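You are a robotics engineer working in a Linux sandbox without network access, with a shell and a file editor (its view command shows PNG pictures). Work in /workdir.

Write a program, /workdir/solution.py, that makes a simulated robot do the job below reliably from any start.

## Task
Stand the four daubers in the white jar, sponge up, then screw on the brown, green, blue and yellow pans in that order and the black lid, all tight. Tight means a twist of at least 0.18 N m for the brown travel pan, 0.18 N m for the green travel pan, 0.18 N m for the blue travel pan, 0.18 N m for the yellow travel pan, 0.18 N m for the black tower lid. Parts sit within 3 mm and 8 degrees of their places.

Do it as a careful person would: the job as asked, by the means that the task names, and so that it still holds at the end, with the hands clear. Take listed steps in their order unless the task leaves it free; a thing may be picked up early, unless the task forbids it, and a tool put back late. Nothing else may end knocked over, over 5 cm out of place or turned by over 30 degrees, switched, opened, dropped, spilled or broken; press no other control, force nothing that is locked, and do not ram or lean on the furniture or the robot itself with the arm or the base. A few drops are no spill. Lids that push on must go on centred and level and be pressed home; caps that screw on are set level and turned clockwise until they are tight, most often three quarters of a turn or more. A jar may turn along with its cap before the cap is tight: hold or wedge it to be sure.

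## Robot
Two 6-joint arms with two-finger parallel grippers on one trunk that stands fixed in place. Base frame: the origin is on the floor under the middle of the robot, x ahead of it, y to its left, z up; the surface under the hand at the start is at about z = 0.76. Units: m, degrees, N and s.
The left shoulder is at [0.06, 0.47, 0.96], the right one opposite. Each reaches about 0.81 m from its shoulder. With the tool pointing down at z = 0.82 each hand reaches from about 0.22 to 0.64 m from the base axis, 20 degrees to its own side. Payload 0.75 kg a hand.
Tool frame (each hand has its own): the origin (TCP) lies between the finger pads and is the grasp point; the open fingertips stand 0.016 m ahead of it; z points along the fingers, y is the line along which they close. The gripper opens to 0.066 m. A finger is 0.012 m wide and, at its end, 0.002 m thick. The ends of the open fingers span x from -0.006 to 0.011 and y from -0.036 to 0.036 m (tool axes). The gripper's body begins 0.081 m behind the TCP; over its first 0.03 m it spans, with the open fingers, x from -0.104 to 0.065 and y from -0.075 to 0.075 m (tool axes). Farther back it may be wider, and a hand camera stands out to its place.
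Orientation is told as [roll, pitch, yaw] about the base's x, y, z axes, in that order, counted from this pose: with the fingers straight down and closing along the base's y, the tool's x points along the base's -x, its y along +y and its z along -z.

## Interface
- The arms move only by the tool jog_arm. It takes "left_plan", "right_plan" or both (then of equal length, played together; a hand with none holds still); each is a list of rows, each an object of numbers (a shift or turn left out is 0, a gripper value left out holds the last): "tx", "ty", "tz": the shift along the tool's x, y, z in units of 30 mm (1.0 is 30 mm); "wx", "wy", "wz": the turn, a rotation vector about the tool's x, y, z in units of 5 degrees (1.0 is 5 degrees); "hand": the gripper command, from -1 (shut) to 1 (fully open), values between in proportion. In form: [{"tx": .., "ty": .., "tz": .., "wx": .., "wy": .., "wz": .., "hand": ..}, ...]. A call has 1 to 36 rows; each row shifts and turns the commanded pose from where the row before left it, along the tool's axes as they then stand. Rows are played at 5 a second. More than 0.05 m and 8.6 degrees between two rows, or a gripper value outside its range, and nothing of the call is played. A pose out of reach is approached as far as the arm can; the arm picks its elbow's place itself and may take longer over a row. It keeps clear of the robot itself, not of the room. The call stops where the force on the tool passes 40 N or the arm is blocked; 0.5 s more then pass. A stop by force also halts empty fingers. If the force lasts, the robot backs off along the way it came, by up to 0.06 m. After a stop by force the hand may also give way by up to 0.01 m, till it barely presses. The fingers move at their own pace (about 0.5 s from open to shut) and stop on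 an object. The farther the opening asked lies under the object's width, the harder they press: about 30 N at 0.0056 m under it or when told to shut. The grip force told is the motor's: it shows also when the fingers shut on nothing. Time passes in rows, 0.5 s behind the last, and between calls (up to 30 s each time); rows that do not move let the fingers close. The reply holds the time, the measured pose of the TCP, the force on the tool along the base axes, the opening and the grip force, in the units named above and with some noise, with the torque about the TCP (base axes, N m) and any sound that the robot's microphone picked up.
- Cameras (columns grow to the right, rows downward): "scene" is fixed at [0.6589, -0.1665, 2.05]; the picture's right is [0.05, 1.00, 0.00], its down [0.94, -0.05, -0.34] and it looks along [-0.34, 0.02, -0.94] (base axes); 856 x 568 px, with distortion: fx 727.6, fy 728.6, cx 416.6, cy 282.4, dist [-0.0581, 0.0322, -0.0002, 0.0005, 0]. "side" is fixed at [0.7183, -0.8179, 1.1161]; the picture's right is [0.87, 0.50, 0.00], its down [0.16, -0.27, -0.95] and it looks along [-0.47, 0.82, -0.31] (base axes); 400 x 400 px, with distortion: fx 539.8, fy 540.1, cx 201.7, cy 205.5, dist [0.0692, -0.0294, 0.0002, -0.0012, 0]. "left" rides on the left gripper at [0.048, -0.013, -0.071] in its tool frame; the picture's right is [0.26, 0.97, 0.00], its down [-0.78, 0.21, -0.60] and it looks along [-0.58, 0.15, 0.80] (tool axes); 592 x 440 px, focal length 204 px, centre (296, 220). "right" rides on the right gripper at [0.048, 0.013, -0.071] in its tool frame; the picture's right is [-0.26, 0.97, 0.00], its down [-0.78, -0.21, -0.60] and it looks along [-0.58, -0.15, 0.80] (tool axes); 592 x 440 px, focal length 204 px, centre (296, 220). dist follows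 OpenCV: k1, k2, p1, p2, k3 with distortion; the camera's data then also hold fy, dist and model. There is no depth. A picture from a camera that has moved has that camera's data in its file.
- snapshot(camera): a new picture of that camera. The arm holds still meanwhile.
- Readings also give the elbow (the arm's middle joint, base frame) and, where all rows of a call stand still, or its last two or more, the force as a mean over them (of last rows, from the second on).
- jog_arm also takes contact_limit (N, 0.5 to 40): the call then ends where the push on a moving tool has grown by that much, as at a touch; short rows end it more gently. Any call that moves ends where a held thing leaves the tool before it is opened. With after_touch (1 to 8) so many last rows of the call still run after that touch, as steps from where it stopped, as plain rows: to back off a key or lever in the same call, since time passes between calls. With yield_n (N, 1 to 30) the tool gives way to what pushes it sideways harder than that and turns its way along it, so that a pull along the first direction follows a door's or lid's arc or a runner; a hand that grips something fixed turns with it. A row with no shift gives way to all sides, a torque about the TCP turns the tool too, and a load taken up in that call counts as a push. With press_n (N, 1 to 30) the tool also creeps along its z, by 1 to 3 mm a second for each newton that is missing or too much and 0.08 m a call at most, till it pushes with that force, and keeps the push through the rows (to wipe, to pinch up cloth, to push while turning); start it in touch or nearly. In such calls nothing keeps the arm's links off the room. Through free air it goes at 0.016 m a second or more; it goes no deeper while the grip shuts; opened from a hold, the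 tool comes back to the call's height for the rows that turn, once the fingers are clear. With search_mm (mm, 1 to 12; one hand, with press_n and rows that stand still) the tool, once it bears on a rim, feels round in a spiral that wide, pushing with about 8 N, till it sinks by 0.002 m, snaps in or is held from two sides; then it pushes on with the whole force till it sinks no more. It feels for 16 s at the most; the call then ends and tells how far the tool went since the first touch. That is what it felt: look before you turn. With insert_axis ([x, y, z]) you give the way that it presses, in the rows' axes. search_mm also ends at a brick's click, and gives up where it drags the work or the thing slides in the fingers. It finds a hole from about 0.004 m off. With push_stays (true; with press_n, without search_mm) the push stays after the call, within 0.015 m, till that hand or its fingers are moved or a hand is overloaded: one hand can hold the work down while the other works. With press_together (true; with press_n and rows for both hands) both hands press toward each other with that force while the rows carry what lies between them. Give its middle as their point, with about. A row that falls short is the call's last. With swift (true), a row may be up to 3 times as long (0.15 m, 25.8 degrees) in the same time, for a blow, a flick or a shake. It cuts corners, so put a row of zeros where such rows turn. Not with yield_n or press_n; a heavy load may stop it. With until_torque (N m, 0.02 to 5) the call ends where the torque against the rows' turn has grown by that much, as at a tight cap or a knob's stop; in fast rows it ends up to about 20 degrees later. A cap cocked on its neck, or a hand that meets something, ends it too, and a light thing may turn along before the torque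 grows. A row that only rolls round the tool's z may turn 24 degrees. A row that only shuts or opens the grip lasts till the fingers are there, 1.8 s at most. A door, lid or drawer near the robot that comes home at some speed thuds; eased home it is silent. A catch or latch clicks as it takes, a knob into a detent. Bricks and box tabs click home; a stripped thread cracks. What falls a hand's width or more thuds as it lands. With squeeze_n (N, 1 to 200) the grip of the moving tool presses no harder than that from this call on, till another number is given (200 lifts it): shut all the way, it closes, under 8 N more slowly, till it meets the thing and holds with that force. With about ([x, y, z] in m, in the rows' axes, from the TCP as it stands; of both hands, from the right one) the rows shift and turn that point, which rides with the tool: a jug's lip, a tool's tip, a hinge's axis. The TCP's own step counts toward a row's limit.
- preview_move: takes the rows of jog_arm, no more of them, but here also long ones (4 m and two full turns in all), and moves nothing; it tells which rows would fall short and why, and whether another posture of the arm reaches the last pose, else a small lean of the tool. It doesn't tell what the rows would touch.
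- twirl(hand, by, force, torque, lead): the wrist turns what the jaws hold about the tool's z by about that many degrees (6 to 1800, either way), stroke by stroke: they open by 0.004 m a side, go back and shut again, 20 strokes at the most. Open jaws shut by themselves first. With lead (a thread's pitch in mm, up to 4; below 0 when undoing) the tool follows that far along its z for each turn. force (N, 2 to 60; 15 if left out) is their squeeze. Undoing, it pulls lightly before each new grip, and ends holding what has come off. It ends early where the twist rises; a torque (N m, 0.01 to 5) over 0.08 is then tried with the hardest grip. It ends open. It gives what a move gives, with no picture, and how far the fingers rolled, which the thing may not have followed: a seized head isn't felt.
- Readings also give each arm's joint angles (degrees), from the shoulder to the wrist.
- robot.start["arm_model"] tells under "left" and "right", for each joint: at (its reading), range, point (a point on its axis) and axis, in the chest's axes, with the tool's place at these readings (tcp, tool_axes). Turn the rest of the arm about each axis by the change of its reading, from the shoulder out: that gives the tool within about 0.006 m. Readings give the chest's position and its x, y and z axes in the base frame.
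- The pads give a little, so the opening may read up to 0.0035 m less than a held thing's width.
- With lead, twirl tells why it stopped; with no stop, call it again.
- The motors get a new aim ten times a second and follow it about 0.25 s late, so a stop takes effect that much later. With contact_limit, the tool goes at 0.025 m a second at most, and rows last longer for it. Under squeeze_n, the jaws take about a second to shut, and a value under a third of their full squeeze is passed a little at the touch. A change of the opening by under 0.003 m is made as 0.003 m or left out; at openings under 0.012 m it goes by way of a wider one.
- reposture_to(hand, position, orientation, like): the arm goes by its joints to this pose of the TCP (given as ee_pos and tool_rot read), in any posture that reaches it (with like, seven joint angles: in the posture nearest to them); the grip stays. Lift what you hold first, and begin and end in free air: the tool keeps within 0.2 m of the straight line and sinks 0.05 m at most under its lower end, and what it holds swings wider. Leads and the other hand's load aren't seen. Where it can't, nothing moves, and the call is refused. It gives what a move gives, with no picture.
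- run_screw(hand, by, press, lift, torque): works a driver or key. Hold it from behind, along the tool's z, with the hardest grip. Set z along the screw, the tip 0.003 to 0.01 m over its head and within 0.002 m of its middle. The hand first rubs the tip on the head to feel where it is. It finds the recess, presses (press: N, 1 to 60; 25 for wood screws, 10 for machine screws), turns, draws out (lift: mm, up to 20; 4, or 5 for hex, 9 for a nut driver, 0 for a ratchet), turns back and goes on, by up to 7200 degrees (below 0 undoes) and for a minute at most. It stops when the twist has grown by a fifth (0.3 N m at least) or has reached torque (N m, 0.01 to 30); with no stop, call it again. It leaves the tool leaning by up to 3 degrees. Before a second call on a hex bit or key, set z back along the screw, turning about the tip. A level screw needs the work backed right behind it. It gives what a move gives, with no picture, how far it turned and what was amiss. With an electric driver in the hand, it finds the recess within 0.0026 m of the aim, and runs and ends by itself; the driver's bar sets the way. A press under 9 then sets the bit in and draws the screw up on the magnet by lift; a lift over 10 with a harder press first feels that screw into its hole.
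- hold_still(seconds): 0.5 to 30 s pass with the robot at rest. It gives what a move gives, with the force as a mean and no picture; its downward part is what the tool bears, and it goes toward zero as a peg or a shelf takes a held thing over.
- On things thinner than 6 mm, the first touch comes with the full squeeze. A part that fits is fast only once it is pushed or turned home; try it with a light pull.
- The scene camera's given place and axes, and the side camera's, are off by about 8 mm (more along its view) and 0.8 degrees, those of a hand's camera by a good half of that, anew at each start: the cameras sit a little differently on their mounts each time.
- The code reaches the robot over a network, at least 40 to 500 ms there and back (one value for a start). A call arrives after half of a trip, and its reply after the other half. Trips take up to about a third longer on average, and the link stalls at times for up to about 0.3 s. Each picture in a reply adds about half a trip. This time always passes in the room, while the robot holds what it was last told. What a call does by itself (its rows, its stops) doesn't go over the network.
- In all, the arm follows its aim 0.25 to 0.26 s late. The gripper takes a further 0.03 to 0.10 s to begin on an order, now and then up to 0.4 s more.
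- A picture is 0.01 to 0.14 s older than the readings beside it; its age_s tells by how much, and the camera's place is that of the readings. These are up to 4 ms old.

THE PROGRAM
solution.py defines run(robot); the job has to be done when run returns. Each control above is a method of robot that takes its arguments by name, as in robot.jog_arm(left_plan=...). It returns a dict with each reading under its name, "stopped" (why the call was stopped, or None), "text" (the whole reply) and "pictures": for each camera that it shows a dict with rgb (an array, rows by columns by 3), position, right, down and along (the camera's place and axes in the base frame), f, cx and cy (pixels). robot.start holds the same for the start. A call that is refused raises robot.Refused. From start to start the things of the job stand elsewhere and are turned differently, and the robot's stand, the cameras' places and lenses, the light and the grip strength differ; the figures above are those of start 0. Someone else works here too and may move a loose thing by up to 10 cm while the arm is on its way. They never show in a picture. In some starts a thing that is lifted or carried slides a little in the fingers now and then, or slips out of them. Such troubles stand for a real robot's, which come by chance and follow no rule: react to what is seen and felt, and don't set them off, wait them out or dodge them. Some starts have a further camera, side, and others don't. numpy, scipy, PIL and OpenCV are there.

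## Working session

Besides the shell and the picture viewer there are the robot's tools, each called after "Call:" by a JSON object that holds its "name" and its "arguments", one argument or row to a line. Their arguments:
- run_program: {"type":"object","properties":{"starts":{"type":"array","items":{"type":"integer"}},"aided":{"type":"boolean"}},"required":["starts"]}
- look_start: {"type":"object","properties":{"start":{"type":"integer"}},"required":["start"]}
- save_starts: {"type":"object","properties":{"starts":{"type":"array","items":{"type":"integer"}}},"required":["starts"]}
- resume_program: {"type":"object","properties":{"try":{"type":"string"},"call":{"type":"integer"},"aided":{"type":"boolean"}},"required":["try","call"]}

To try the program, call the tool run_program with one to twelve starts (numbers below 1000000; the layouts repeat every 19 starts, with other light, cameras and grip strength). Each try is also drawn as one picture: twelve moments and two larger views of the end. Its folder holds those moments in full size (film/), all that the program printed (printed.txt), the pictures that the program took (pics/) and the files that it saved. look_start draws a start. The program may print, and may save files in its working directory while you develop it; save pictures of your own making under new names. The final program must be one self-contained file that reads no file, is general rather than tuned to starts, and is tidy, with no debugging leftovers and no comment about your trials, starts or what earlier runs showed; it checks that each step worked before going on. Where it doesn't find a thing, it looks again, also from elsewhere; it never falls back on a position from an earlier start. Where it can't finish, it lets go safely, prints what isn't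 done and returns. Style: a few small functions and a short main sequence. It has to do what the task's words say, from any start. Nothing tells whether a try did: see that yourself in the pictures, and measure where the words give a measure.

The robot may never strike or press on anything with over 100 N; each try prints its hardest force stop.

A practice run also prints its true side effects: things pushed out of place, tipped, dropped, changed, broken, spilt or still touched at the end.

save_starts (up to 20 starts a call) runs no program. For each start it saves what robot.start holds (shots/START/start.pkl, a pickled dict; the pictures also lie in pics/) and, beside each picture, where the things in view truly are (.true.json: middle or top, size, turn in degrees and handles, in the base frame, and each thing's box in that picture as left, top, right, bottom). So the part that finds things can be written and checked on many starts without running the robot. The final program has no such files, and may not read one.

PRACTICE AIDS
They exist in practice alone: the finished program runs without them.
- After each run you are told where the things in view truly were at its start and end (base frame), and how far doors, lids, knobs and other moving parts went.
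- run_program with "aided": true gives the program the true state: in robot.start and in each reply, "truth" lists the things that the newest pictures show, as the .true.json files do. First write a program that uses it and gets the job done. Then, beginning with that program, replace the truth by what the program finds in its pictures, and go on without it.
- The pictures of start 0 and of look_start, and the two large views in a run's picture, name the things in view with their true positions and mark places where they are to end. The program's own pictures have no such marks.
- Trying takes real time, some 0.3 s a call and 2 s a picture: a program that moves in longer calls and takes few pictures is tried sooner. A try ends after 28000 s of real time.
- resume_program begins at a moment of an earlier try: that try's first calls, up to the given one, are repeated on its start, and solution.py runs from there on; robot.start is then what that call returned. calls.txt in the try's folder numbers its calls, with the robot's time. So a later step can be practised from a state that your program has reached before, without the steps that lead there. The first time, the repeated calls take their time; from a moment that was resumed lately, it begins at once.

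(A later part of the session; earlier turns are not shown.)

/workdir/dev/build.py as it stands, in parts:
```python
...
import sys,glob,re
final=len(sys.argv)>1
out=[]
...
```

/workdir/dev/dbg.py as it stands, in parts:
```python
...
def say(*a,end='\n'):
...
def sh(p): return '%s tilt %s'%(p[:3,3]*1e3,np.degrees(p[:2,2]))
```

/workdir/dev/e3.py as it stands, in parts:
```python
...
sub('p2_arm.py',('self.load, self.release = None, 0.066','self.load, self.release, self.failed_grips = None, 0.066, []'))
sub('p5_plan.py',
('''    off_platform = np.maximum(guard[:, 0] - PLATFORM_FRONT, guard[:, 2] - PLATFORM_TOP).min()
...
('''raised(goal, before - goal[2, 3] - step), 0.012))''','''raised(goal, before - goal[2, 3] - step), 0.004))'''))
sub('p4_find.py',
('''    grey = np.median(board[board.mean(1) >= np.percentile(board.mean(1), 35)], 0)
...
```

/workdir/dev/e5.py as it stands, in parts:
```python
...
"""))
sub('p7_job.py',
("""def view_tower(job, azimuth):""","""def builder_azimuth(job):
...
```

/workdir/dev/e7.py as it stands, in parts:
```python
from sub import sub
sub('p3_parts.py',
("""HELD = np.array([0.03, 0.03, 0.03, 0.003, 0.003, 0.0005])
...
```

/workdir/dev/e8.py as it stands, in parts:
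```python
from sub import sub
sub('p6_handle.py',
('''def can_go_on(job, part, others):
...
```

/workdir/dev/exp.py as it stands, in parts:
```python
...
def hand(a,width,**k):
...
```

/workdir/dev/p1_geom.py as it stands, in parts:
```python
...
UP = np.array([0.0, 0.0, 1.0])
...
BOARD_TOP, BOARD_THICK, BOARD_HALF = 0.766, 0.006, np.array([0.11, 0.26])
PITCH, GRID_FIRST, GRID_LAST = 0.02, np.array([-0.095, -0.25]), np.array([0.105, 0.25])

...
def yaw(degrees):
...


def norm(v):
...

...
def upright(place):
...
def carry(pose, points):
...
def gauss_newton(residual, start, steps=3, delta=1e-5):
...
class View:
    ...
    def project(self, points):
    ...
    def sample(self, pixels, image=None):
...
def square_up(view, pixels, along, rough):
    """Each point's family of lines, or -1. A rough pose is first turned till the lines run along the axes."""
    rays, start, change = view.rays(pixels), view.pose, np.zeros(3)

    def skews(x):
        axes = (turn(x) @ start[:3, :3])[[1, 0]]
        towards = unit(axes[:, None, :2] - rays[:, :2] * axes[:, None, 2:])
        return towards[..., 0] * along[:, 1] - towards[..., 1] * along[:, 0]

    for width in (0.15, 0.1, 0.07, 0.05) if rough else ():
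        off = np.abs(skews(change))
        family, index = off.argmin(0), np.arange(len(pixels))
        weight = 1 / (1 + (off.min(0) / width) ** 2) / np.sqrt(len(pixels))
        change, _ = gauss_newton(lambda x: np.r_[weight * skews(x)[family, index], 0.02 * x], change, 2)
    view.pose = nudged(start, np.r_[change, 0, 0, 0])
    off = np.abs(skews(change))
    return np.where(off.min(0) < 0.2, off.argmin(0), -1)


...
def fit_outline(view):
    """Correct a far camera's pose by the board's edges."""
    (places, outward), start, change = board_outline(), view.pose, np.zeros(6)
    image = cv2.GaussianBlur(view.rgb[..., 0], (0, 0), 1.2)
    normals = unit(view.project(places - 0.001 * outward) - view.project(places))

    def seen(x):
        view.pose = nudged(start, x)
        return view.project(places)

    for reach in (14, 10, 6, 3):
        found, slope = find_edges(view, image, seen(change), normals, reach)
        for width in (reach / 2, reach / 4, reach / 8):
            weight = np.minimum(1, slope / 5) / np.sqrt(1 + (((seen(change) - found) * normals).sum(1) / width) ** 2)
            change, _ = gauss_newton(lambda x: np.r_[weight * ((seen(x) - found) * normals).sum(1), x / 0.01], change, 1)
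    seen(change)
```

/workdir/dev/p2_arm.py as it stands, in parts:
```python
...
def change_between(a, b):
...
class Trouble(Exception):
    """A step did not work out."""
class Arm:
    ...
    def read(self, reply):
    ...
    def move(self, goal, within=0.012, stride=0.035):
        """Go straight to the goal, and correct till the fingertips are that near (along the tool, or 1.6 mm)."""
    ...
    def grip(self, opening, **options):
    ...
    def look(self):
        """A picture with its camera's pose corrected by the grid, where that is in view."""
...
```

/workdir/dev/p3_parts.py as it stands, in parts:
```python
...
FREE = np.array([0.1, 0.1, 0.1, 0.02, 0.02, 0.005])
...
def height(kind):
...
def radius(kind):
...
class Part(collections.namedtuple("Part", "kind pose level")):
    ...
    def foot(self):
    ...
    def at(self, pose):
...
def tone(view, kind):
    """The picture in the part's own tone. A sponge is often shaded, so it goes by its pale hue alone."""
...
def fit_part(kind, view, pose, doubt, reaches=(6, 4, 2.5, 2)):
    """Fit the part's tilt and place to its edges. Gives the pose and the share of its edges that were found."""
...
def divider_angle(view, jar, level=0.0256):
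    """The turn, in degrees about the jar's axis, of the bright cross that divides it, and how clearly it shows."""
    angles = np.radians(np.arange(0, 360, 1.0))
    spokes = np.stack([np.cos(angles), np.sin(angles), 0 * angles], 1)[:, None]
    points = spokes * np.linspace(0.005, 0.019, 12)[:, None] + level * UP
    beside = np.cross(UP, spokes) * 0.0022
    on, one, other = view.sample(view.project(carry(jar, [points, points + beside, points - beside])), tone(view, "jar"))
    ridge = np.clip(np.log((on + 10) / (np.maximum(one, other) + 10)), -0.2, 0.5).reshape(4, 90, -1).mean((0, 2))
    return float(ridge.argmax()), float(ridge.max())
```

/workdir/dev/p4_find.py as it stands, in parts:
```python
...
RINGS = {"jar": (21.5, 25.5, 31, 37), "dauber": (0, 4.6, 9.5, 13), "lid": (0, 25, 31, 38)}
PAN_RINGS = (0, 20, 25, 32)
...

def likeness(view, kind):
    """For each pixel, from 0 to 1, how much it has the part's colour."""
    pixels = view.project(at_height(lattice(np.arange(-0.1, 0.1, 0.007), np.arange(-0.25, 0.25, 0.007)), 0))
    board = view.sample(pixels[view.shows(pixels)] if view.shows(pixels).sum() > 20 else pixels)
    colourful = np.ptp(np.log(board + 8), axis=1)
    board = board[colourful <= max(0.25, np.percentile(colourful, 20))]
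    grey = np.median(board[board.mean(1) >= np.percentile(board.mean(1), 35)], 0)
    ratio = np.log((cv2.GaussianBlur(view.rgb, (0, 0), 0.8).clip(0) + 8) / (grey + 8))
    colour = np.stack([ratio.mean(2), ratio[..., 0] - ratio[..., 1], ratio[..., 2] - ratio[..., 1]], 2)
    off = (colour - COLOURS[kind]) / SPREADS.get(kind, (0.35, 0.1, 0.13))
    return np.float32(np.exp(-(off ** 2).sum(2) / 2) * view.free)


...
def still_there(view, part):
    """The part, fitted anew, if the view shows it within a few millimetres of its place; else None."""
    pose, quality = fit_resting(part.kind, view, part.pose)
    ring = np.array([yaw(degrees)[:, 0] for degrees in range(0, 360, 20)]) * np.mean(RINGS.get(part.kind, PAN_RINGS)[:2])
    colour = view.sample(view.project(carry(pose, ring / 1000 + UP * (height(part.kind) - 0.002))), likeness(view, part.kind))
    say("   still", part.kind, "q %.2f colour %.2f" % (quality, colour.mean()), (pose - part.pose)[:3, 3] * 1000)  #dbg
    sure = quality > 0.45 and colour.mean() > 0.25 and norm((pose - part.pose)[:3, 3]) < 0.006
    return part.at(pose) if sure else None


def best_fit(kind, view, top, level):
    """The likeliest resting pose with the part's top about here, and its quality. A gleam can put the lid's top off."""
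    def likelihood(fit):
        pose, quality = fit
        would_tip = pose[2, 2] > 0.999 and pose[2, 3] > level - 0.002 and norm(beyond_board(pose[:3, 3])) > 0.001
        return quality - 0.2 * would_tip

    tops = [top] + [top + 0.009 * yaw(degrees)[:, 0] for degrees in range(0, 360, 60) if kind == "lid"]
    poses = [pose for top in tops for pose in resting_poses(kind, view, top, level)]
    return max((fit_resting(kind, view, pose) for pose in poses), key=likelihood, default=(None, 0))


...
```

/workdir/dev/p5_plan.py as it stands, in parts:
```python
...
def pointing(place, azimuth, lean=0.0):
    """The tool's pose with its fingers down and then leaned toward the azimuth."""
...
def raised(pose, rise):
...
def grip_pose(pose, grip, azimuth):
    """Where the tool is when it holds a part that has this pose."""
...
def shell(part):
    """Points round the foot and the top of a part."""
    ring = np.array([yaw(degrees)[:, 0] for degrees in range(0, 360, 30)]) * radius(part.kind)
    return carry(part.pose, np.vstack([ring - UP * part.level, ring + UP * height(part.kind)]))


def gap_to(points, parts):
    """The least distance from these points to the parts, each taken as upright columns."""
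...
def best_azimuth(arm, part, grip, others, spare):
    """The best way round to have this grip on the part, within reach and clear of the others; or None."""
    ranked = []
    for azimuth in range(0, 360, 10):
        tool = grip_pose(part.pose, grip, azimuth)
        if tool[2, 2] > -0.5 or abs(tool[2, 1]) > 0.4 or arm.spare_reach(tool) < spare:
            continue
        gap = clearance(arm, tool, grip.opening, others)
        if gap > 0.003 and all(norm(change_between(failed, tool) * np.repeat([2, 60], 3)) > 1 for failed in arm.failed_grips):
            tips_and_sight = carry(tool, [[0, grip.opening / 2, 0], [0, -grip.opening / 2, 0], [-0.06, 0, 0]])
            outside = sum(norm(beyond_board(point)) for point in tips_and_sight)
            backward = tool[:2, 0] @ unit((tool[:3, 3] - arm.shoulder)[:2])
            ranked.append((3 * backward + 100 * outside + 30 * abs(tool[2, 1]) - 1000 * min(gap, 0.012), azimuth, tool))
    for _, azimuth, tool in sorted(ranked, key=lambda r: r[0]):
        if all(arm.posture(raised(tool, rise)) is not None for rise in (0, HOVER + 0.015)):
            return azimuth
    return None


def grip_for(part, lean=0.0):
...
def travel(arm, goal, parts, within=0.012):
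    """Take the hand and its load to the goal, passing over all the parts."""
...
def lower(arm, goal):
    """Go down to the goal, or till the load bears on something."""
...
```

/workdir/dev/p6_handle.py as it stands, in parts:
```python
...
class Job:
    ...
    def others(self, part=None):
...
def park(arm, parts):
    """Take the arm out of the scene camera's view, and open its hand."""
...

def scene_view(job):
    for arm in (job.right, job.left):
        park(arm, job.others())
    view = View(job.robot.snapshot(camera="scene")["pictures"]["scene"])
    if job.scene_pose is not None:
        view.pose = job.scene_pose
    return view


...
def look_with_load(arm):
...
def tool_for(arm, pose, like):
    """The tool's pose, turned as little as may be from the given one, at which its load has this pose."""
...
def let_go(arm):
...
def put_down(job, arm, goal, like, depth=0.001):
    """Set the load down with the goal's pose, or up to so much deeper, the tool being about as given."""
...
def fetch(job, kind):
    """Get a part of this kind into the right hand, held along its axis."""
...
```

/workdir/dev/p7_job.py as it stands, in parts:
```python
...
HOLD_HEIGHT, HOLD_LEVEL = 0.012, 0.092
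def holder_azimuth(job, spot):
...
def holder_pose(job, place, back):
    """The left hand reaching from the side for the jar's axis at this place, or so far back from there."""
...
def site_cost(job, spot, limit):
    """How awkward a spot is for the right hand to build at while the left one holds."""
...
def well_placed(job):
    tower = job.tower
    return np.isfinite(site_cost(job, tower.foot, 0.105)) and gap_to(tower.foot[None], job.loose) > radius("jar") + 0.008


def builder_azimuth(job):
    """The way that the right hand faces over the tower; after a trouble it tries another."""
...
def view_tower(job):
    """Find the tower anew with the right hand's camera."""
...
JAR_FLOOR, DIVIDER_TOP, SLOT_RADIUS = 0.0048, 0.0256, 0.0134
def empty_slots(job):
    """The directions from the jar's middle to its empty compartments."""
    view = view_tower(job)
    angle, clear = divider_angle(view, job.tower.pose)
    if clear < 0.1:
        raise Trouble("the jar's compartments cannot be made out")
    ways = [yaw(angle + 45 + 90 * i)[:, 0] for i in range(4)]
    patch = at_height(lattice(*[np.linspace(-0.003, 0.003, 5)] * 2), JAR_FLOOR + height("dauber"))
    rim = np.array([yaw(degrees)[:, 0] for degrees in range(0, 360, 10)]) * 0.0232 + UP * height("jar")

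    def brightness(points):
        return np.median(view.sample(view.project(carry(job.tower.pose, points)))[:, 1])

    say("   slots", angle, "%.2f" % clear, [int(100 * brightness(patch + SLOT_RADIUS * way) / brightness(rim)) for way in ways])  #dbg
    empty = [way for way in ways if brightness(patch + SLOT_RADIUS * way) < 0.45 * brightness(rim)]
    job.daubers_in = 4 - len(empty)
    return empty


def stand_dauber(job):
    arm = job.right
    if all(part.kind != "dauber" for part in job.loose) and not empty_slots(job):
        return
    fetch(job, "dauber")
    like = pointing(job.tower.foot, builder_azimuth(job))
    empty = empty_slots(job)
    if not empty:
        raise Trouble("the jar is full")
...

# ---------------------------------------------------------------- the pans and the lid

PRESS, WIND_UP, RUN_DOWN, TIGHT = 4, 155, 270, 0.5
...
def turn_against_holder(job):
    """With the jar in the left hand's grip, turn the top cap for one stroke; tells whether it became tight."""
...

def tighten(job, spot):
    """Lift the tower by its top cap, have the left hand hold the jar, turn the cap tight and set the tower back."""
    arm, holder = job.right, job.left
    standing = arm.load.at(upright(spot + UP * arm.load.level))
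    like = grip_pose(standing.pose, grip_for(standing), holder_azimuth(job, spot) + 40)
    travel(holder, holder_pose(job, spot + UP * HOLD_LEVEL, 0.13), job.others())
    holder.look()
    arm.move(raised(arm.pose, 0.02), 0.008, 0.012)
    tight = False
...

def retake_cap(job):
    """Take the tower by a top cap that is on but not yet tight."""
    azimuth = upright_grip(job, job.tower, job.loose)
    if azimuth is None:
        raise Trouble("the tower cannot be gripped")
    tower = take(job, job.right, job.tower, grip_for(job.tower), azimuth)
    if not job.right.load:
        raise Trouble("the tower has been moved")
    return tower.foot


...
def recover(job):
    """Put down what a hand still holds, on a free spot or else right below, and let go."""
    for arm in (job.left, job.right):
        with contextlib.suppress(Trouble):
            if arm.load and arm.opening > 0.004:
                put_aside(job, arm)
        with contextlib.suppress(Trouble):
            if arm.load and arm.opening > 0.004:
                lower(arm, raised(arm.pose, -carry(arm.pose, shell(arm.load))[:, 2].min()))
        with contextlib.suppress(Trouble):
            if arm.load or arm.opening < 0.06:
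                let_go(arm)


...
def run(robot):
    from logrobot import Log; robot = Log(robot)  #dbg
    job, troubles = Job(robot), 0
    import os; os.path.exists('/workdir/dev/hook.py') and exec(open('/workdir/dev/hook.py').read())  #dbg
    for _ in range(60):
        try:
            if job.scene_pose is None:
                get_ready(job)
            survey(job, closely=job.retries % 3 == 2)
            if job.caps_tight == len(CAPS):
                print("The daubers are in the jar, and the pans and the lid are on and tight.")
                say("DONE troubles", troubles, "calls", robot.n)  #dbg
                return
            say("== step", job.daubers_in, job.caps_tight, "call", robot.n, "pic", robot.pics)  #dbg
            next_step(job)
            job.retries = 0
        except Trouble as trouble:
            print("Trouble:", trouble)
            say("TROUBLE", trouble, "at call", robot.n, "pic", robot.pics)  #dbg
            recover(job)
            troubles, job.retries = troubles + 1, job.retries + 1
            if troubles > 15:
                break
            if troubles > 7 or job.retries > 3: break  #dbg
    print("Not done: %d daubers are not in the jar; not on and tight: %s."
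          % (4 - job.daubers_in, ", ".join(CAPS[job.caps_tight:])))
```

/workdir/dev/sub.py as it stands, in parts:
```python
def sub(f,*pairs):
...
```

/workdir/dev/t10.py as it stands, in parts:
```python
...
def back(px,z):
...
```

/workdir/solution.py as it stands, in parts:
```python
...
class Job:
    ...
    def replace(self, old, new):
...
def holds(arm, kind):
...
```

```bash
cd /workdir/dev; cat sub.py; mkdir -p bak43; cp p[1-7]_*.py bak43/; python - <<'E'
from sub import sub
sub('p1_geom.py',
("PITCH, GRID_FIRST, GRID_LAST = 0.02, np.array([-0.095, -0.25]), np.array([0.105, 0.25])","PITCH, GRID_FIRST = 0.02, np.array([-0.095, -0.25])"),
("""            change, _ = gauss_newton(lambda x: np.r_[weight * ((seen(x) - found) * normals).sum(1), x / 0.01], change, 1)
""","""            change, _ = gauss_newton(
                lambda x: np.r_[weight * ((seen(x) - found) * normals).sum(1), x / 0.01], change, 1)
"""))
sub('p3_parts.py',
("""    on, one, other = view.sample(view.project(carry(jar, [points, points + beside, points - beside])), tone(view, "jar"))
""","""    pixels = view.project(carry(jar, [points, points + beside, points - beside]))
    on, one, other = view.sample(pixels, tone(view, "jar"))
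"""))
sub('p4_find.py',
("""    ring = np.array([yaw(degrees)[:, 0] for degrees in range(0, 360, 20)]) * np.mean(RINGS.get(part.kind, PAN_RINGS)[:2])
    colour = view.sample(view.project(carry(pose, ring / 1000 + UP * (height(part.kind) - 0.002))), likeness(view, part.kind))
""","""    ring = circle(np.mean(RINGS.get(part.kind, PAN_RINGS)[:2]) / 1000, 20) + UP * (height(part.kind) - 0.002)
    colour = view.sample(view.project(carry(pose, ring)), likeness(view, part.kind))
"""),
("""def likeness(view, kind):""",'''def circle(out, step):
    """Points so far out from the z axis, one every so many degrees."""
    return np.array([yaw(degrees)[:, 0] for degrees in range(0, 360, step)]) * out


def likeness(view, kind):'''),
("""    tops = [top] + [top + 0.009 * yaw(degrees)[:, 0] for degrees in range(0, 360, 60) if kind == "lid"]
""","""    tops = [top, *(top + circle(0.009, 60))] if kind == "lid" else [top]
"""))
sub('p5_plan.py',
("""    ring = np.array([yaw(degrees)[:, 0] for degrees in range(0, 360, 30)]) * radius(part.kind)
""","""    ring = circle(radius(part.kind), 30)
"""),
("""        if gap > 0.003 and all(norm(change_between(failed, tool) * np.repeat([2, 60], 3)) > 1 for failed in arm.failed_grips):
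""","""        untried = all(norm(change_between(failed, tool) * np.repeat([2, 60], 3)) > 1 for failed in arm.failed_grips)
        if gap > 0.003 and untried:
"""))
sub('p6_handle.py',
("""def scene_view(job):
    for arm in (job.right, job.left):
        park(arm, job.others())
""","""def park_both(job):
    for arm in (job.right, job.left):
        park(arm, job.others())


def scene_view(job):
    park_both(job)
"""),
("""    for arm in (job.right, job.left):
        park(arm, job.others())
    if not towers:""","""    park_both(job)
    if not towers:"""))
s=open('p7_job.py').read()
a=s.index('def stand_dauber'); b=s.index('# ---------------------------------------------------------------- the pans')
s=s[:a]+'''def lower_into(job, way):
    """Lower the held dauber into the compartment that lies this way; tells whether it got past the divider."""
    arm, like = job.right, pointing(job.tower.foot, builder_azimuth(job))

    def tool(out, level):
        return tool_for(arm, upright(job.tower.foot + out * way + UP * level), like)

    arm.move(tool(SLOT_RADIUS - 0.002, 0.041), 0.0015, 0.012)
    look_with_load(arm)
    arm.move(tool(SLOT_RADIUS - 0.0015, 0.034), 0.0015, 0.012)
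    arm.move(tool(SLOT_RADIUS + 0.001, DIVIDER_TOP + 0.005), 0.001, 0.012)
    lower(arm, tool(SLOT_RADIUS + 0.001, height("jar") + 0.001 - (arm.load.pose[2, 3] - 0.016)))
    say("   in", (carry(arm.pose, arm.load.foot) - job.tower.foot - SLOT_RADIUS * way) * 1000)  #dbg
    look_with_load(arm)
    return carry(arm.pose, arm.load.foot)[2] < DIVIDER_TOP - 0.0018


def stand_dauber(job):
    """Stand one more dauber in the jar."""
    arm = job.right
    if all(part.kind != "dauber" for part in job.loose) and not empty_slots(job):
        return
    fetch(job, "dauber")
    empty = empty_slots(job)
    if not empty:
        raise Trouble("the jar is full")
    farthest = max(empty, key=lambda way: way @ yaw(builder_azimuth(job))[:, 0])
    for _ in range(4):
        if lower_into(job, farthest):
            break
        arm.move(raised(arm.pose, 0.025), 0.004, 0.012)
        view_tower(job)
    else:
        raise Trouble("a dauber does not go into the jar")
    arm.release = 0.021
    let_go(arm)
    if len(empty_slots(job)) >= len(empty):
        raise Trouble("a dauber is not in the jar")


'''+s[b:]
a=s.index('def tighten'); b=s.index('def retake_cap')
s=s[:a]+'''def turn_tight(job, wound_up):
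    """Turn the top cap stroke by stroke, each from about this pose of the tool; tells whether it became tight."""
    arm, holder = job.right, job.left
    standing = carry_back = None
'''+s[b:] if False else s
open('p7_job.py','w').write(s)
sub('p7_job.py',
(s[s.index('def tighten'):s.index('def retake_cap')],'''def turn_tight(job, standing):
    """Hold the tower above where it stood and turn its top cap, stroke by stroke; tells whether it became tight."""
    arm, holder = job.right, job.left
    like = grip_pose(standing.pose, grip_for(standing), holder_azimuth(job, standing.foot) + 40)
    for _ in range(13):
        arm.move(raised(tool_for(arm, standing.pose, like), HOLD_LEVEL - HOLD_HEIGHT), 0.003)
        look_with_load(arm)
        place = carry(arm.pose @ arm.load.pose, UP * (HOLD_HEIGHT - arm.load.level))
        if norm(holder.pose[:3, 3] - place) > 0.05:
            holder.move(holder_pose(job, place, 0.05), 0.003)
            holder.look()
        holder.move(holder_pose(job, place, 0), 0.002, 0.012)
        if turn_against_holder(job):
            return True
    return False


def sits_flush(job):
    """Whether the tower's top cap is level and at its proper height."""
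    view = view_tower(job)
    pose, _ = fit_part(job.tower.kind, view, job.tower.pose, FREE)
    say("   tower", sh(pose), "level", job.tower.level * 1000)  #dbg
    return abs(pose[2, 3] - job.tower.level) <= 0.003 and job.tower.at(pose).tilt <= 7


def tighten(job, spot):
    """Lift the tower by its top cap, have the left hand hold the jar, turn the cap tight and set the tower back."""
    arm, holder = job.right, job.left
    standing = arm.load.at(upright(spot + UP * arm.load.level))
    travel(holder, holder_pose(job, spot + UP * HOLD_LEVEL, 0.13), job.others())
    holder.look()
    arm.move(raised(arm.pose, 0.02), 0.008, 0.012)
    try:
        tight = turn_tight(job, standing)
    finally:
        if holder.opening < 0.06:
            holder.grip(0.066)
        holder.move(holder.pose @ upright([0, 0, -0.12]))
    put_down(job, arm, standing, grip_pose(standing.pose, grip_for(standing), holder_azimuth(job, spot) + 20))
    if not tight:
        raise Trouble("the %s does not get tight" % standing.kind)
    if not sits_flush(job):
        raise Trouble("the %s does not sit flush" % standing.kind)
    job.caps_tight += 1


'''),
("""    rim = np.array([yaw(degrees)[:, 0] for degrees in range(0, 360, 10)]) * 0.0232 + UP * height("jar")
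""","""    rim = circle(0.0232, 10) + UP * height("jar")
"""),
("""    tower = job.tower
    return np.isfinite(site_cost(job, tower.foot, 0.105)) and gap_to(tower.foot[None], job.loose) > radius("jar") + 0.008
""","""    spot = job.tower.foot
    return np.isfinite(site_cost(job, spot, 0.105)) and gap_to(spot[None], job.loose) > radius("jar") + 0.008
"""),
("""    print("Not done: %d""","""    with contextlib.suppress(Trouble):
        park_both(job)
    print("Not done: %d"""))
E
diff <(cat bak43/p7_job.py) p7_job.py | head -150; python - <<'E'
import sys; sys.path.insert(0,'/workdir/dev')
from p7_job import *
# the farthest compartment is the one that was chosen before
for az in (0,37,120): print(pointing([0,0,0],az)[:3,0], -yaw(az)[:,0])
E
grep -E "^ [0-9.]+:" ../runs/043_start5[34]/dbg.txt | cut -c1-260 | head -30
```

```text
def sub(f,*pairs):
    s=open('/workdir/dev/'+f).read()
    for a,b in pairs:
        assert a in s,(f,a)
        s=s.replace(a,b)
    open('/workdir/dev/'+f,'w').write(s)
29,30c29,30
<     tower = job.tower
<     return np.isfinite(site_cost(job, tower.foot, 0.105)) and gap_to(tower.foot[None], job.loose) > radius("jar") + 0.008
---
>     spot = job.tower.foot
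>     return np.isfinite(site_cost(job, spot, 0.105)) and gap_to(spot[None], job.loose) > radius("jar") + 0.008
72c72
<     rim = np.array([yaw(degrees)[:, 0] for degrees in range(0, 360, 10)]) * 0.0232 + UP * height("jar")
---
>     rim = circle(0.0232, 10) + UP * height("jar")
82a83,99
> def lower_into(job, way):
>     """Lower the held dauber into the compartment that lies this way; tells whether it got past the divider."""
>     arm, like = job.right, pointing(job.tower.foot, builder_azimuth(job))
> 
>     def tool(out, level):
>         return tool_for(arm, upright(job.tower.foot + out * way + UP * level), like)
> 
>     arm.move(tool(SLOT_RADIUS - 0.002, 0.041), 0.0015, 0.012)
>     look_with_load(arm)
>     arm.move(tool(SLOT_RADIUS - 0.0015, 0.034), 0.0015, 0.012)
>     arm.move(tool(SLOT_RADIUS + 0.001, DIVIDER_TOP + 0.005), 0.001, 0.012)
>     lower(arm, tool(SLOT_RADIUS + 0.001, height("jar") + 0.001 - (arm.load.pose[2, 3] - 0.016)))
>     say("   in", (carry(arm.pose, arm.load.foot) - job.tower.foot - SLOT_RADIUS * way) * 1000)  #dbg
>     look_with_load(arm)
>     return carry(arm.pose, arm.load.foot)[2] < DIVIDER_TOP - 0.0018
> 
> 
83a101
>     """Stand one more dauber in the jar."""
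88d105
<     like = pointing(job.tower.foot, builder_azimuth(job))
92,96c109
<     way = min(empty, key=lambda way: way @ like[:3, 0])
< 
<     def tool(out, level):
<         return tool_for(arm, upright(job.tower.foot + out * way + UP * level), like)
< 
---
>     farthest = max(empty, key=lambda way: way @ yaw(builder_azimuth(job))[:, 0])
98,105c111
<         arm.move(tool(SLOT_RADIUS - 0.002, 0.041), 0.0015, 0.012)
<         look_with_load(arm)
<         arm.move(tool(SLOT_RADIUS - 0.0015, 0.034), 0.0015, 0.012)
<         arm.move(tool(SLOT_RADIUS + 0.001, DIVIDER_TOP + 0.005), 0.001, 0.012)
<         lower(arm, tool(SLOT_RADIUS + 0.001, height("jar") + 0.001 - (arm.load.pose[2, 3] - 0.016)))
<         say("   in", (carry(arm.pose, arm.load.foot) - job.tower.foot - SLOT_RADIUS * way) * 1000)  #dbg
<         look_with_load(arm)
<         if carry(arm.pose, arm.load.foot)[2] < DIVIDER_TOP - 0.0018:
---
>         if lower_into(job, farthest):
201a208,232
> def turn_tight(job, standing):
>     """Hold the tower above where it stood and turn its top cap, stroke by stroke; tells whether it became tight."""
>     arm, holder = job.right, job.left
>     like = grip_pose(standing.pose, grip_for(standing), holder_azimuth(job, standing.foot) + 40)
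>     for _ in range(13):
>         arm.move(raised(tool_for(arm, standing.pose, like), HOLD_LEVEL - HOLD_HEIGHT), 0.003)
>         look_with_load(arm)
>         place = carry(arm.pose @ arm.load.pose, UP * (HOLD_HEIGHT - arm.load.level))
>         if norm(holder.pose[:3, 3] - place) > 0.05:
>             holder.move(holder_pose(job, place, 0.05), 0.003)
>             holder.look()
>         holder.move(holder_pose(job, place, 0), 0.002, 0.012)
>         if turn_against_holder(job):
>             return True
>     return False
> 
> 
> def sits_flush(job):
>     """Whether the tower's top cap is level and at its proper height."""
>     view = view_tower(job)
>     pose, _ = fit_part(job.tower.kind, view, job.tower.pose, FREE)
>     say("   tower", sh(pose), "level", job.tower.level * 1000)  #dbg
>     return abs(pose[2, 3] - job.tower.level) <= 0.003 and job.tower.at(pose).tilt <= 7
> 
> 
206d236
<     like = grip_pose(standing.pose, grip_for(standing), holder_azimuth(job, spot) + 40)
210d239
<     tight = False
212,222c241
<         for _ in range(13):
<             arm.move(raised(tool_for(arm, standing.pose, like), HOLD_LEVEL - HOLD_HEIGHT), 0.003)
<             look_with_load(arm)
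<             place = carry(arm.pose @ arm.load.pose, UP * (HOLD_HEIGHT - arm.load.level))
<             if norm(holder.pose[:3, 3] - place) > 0.05:
<                 holder.move(holder_pose(job, place, 0.05), 0.003)
<                 holder.look()
<             holder.move(holder_pose(job, place, 0), 0.002, 0.012)
<             tight = turn_against_holder(job)
<             if tight:
<                 break
---
>         tight = turn_tight(job, standing)
230,233c249
<     view = view_tower(job)
<     pose, quality = fit_part(job.tower.kind, view, job.tower.pose, FREE)
<     say("   tower", sh(pose), "level", job.tower.level * 1000, "q %.2f" % quality)  #dbg
<     if abs(pose[2, 3] - job.tower.level) > 0.003 or job.tower.at(pose).tilt > 7:
---
>     if not sits_flush(job):
308a325,326
>     with contextlib.suppress(Trouble):
>         park_both(job)
[-1.  0.  0.] [-1. -0. -0.]
[-0.8 -0.6  0. ] [-0.8 -0.6 -0. ]
[ 0.5 -0.9  0. ] [ 0.5 -0.9 -0. ]
../runs/043_start53/dbg.txt: 5:0.09/-0.11 10:0.18/-0.07 15:0.04/-0.01 20:0.14/-0.06 25:0.11/-0.07 30:0.13/-0.07 35:0.09/-0.06 40:0.09/-0.06 45:0.09/-0.09 50:0.12/-0.05 55:0.13/-0.03
../runs/043_start53/dbg.txt: 5:0.12/-0.03 10:0.09/-0.01 15:0.14/-0.05 20:0.06/0.02 25:0.09/0.00 30:0.16/-0.07 35:0.26/-0.14 38:0.22/-0.17 41:0.33/-0.19 42.25:0.35/-0.23 43.5:0.33/-0.18 44.75:0.33/-0.22 46:0.35/-0.25 47.25:0.40/-0.26 48.5:0.39/-0.32 49.75:0.40/
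../runs/043_start53/dbg.txt: 5:0.49/-0.37 6.25:0.86/-0.64
../runs/043_start53/dbg.txt: 5:0.09/-0.03 10:0.11/-0.04 15:0.15/0.02 20:0.08/0.06 25:0.06/0.04 30:0.13/-0.07 35:0.11/-0.06 40:0.08/-0.05 45:0.11/-0.04 50:0.07/-0.05 55:0.10/-0.02
../runs/043_start53/dbg.txt: 5:0.11/-0.08 10:0.14/-0.05 15:0.19/-0.16 20:0.30/-0.19 21.25:0.31/-0.17 22.5:0.28/-0.22 25.5:0.36/-0.26 26.75:0.33/-0.25 28:0.40/-0.29 29.25:0.43/-0.26 30.5:0.35/-0.29 31.75:0.45/-0.31 33:0.42/-0.28 34.25:0.43/-0.31 35.5:0.42/-0.29
../runs/043_start53/dbg.txt: 5:0.16/-0.08 10:0.22/-0.12 13:0.24/-0.14 16:0.28/-0.20 19:0.34/-0.26 20.25:0.36/-0.24 21.5:0.39/-0.26 22.75:0.37/-0.30 24:0.40/-0.30 25.25:0.45/-0.32 26.5:0.40/-0.33 27.75:0.44/-0.32 29:0.44/-0.31 30.25:0.37/-0.34 31.5:0.88/-0.64
../runs/043_start53/dbg.txt: 5:0.15/-0.01 10:0.16/-0.01 15:0.21/-0.08 18:0.24/-0.14 21:0.29/-0.18 24:0.33/-0.18 25.25:0.36/-0.21 26.5:0.34/-0.18 27.75:0.36/-0.23 29:0.38/-0.22 30.25:0.42/-0.26 31.5:0.42/-0.26 32.75:0.38/-0.29 34:0.42/-0.29 35.25:0.42/-0.31 36.
../runs/043_start53/dbg.txt: 5:0.15/-0.08 10:0.25/-0.16 13:0.28/-0.17 16:0.33/-0.18 17.25:0.33/-0.18 18.5:0.33/-0.25 19.75:0.37/-0.25 21:0.37/-0.22 22.25:0.39/-0.31 23.5:0.39/-0.24 24.75:0.42/-0.27 26:0.42/-0.30 27.25:0.38/-0.32 28.5:0.52/-0.39
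../runs/043_start54/dbg.txt: 5:0.10/-0.01 10:0.10/-0.02 15:0.10/0.00 20:0.10/-0.03 25:0.07/-0.01 30:0.11/-0.02 35:0.12/-0.02 40:0.13/-0.06 45:0.08/0.00 50:0.11/0.01 55:0.15/-0.04
../runs/043_start54/dbg.txt: 5:0.13/-0.16 10:0.25/-0.17 13:0.32/-0.20 14.25:0.33/-0.24 15.5:0.25/-0.20 18.5:0.35/-0.27 19.75:0.33/-0.32 21:0.40/-0.27 22.25:0.45/-0.26 23.5:0.44/-0.32 24.75:0.43/-0.30 26:0.38/-0.28 27.25:0.36/-0.33 28.5:0.63/-0.47
../runs/043_start54/dbg.txt: 5:0.11/-0.05 10:0.08/0.01 15:0.12/-0.03 20:0.09/0.00 25:0.12/0.07 30:0.08/0.00 35:0.15/-0.04 40:0.20/-0.12 43:0.20/-0.15 46:0.25/-0.18 49:0.29/-0.23 52:0.28/-0.23
../runs/043_start54/dbg.txt: 5:0.38/-0.29 6.25:0.40/-0.29 7.5:0.38/-0.27 8.75:0.39/-0.32 10:0.40/-0.36 11.25:0.47/-0.29 12.5:0.38/-0.29 13.75:0.41/-0.29 15:0.43/-0.32 16.25:0.44/-0.32 17.5:0.42/-0.32 18.75:0.65/-0.47
../runs/043_start54/dbg.txt: 5:0.10/0.02 10:0.10/0.03 15:0.10/0.01 20:0.12/-0.01 25:0.17/-0.07 30:0.24/-0.22 33:0.30/-0.24 34.25:0.33/-0.22 35.5:0.31/-0.22 36.75:0.31/-0.26 38:0.34/-0.28 39.25:0.40/-0.29 40.5:0.42/-0.24 41.75:0.37/-0.26 43:0.36/-0.25 44.25:0.4
../runs/043_start54/dbg.txt: 5:0.16/-0.11 10:0.22/-0.14 13:0.30/-0.20 14.25:0.32/-0.23 15.5:0.30/-0.25 16.75:0.31/-0.26 18:0.29/-0.28 21:0.36/-0.29 22.25:0.40/-0.30 23.5:0.39/-0.30 24.75:0.39/-0.30 26:0.44/-0.32 27.25:0.42/-0.34 28.5:0.59/-0.48
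../runs/043_start54/dbg.txt: 5:0.12/0.02 10:0.16/-0.05 15:0.23/-0.12 18:0.27/-0.14 21:0.30/-0.17 22.25:0.27/-0.16 25.25:0.36/-0.28 26.5:0.37/-0.24 27.75:0.35/-0.24 29:0.40/-0.25 30.25:0.40/-0.26 31.5:0.40/-0.29 32.75:0.37/-0.32 34:0.42/-0.33 35.25:0.41/-0.36 3
```

```bash
cd /workdir/runs/043_start54; ls | head -20; sed -n 300,304p calls.txt | cut -c1-400; cat printed.txt
```

```text
calls.txt
dbg.txt
film
film.png
log.pkl
pics
printed.txt
solution.py
300 534.1 s jog_arm
301 538.2 s jog_arm
302 540.1 s jog_arm
303 547.6 s jog_arm
304 547.8 s snapshot
The daubers are in the jar, and the pans and the lid are on and tight.
```

```bash
cd /workdir/dev; python - <<'E'
from sub import sub
sub('p7_job.py',
("""    holder.grip(0.066)
    return (torque >= TIGHT or stiff >= 22) and holds(arm, arm.load.kind)
""","""    holder.grip(0.066)
    tight = (torque >= TIGHT or stiff >= 22) and holds(arm, arm.load.kind)
    if tight:
        print("The %s is tight: turned with %.2f N m, held with %.2f N m."
              % (NAMES[arm.load.kind], torque, -arm.reply["left_moment"][2]))
    return tight
"""))
s=open('p7_job.py').read()
s=s.replace('''"The %s is tight: turned with %.2f N m, held with %.2f N m."
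              % (NAMES[arm.load.kind], torque, -arm.reply["left_moment"][2]))''','''"Tight: %s, turned with %.2f N m against %.2f N m in the holding hand."
              % (arm.load.kind, torque, -arm.reply["left_moment"][2]))''')
open('p7_job.py','w').write(s)
import glob,re,numpy as np
R=[]
for f in glob.glob('/workdir/runs/0[34][0-9]_start*/dbg.txt'):
    if int(f.split('/')[3][:3])<36: continue
    L=open(f).read().split('\n'); last=None
    for l in L:
        if re.match(r' [0-9.]+:',l): last=re.findall(r'([\d.]+):(-?[\d.]+)/(-?[\d.]+)',l)
        if l.startswith('   tower') and last: R.append((float(last[-1][1]),-float(last[-1][2]),-min(float(x[2]) for x in last))); last=None
R=np.array(R); print(len(R)); print(np.percentile(R,[0,2,10,50,90,100],axis=0))
E
python build.py final; cd ..; awk 'length>120{print FNR": "length}' solution.py; grep -nE "dbg|say\(|truth|open\(|sys\." solution.py; sed -n '/^def turn_against_holder/,/^def turn_tight/p' solution.py; python -c "
import solution; print('ok')"; wc -l solution.py
```

```text
148
[[0.5   0.33  0.35 ]
 [0.5   0.35  0.35 ]
 [0.52  0.4   0.4  ]
 [0.63  0.49  0.49 ]
 [0.83  0.643 0.643]
 [0.95  0.77  0.77 ]]
def turn_against_holder(job):
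    """With the jar in the left hand's grip, turn the top cap for one stroke; tells whether it became tight."""
    arm, holder = job.right, job.left
    holder.grip(0, squeeze_n=200)
    if not holds(holder, "jar"):
        raise Trouble("the left hand missed the jar")
    turned, stiff, torque = 0, 0, 0.0
    while torque < TIGHT and stiff < 22 and turned < 52:
        step = 5 if torque < 0.2 else 3 if torque < 0.3 else 1.25
        turned, torque = turned + step, twist(arm, step)
        stiff += step * (torque > 0.33)
    holder.grip(0.066)
    tight = (torque >= TIGHT or stiff >= 22) and holds(arm, arm.load.kind)
    if tight:
        print("Tight: %s, turned with %.2f N m against %.2f N m in the holding hand."
              % (arm.load.kind, torque, -arm.reply["left_moment"][2]))
    return tight


def turn_tight(job, standing):
ok
1637 solution.py
```

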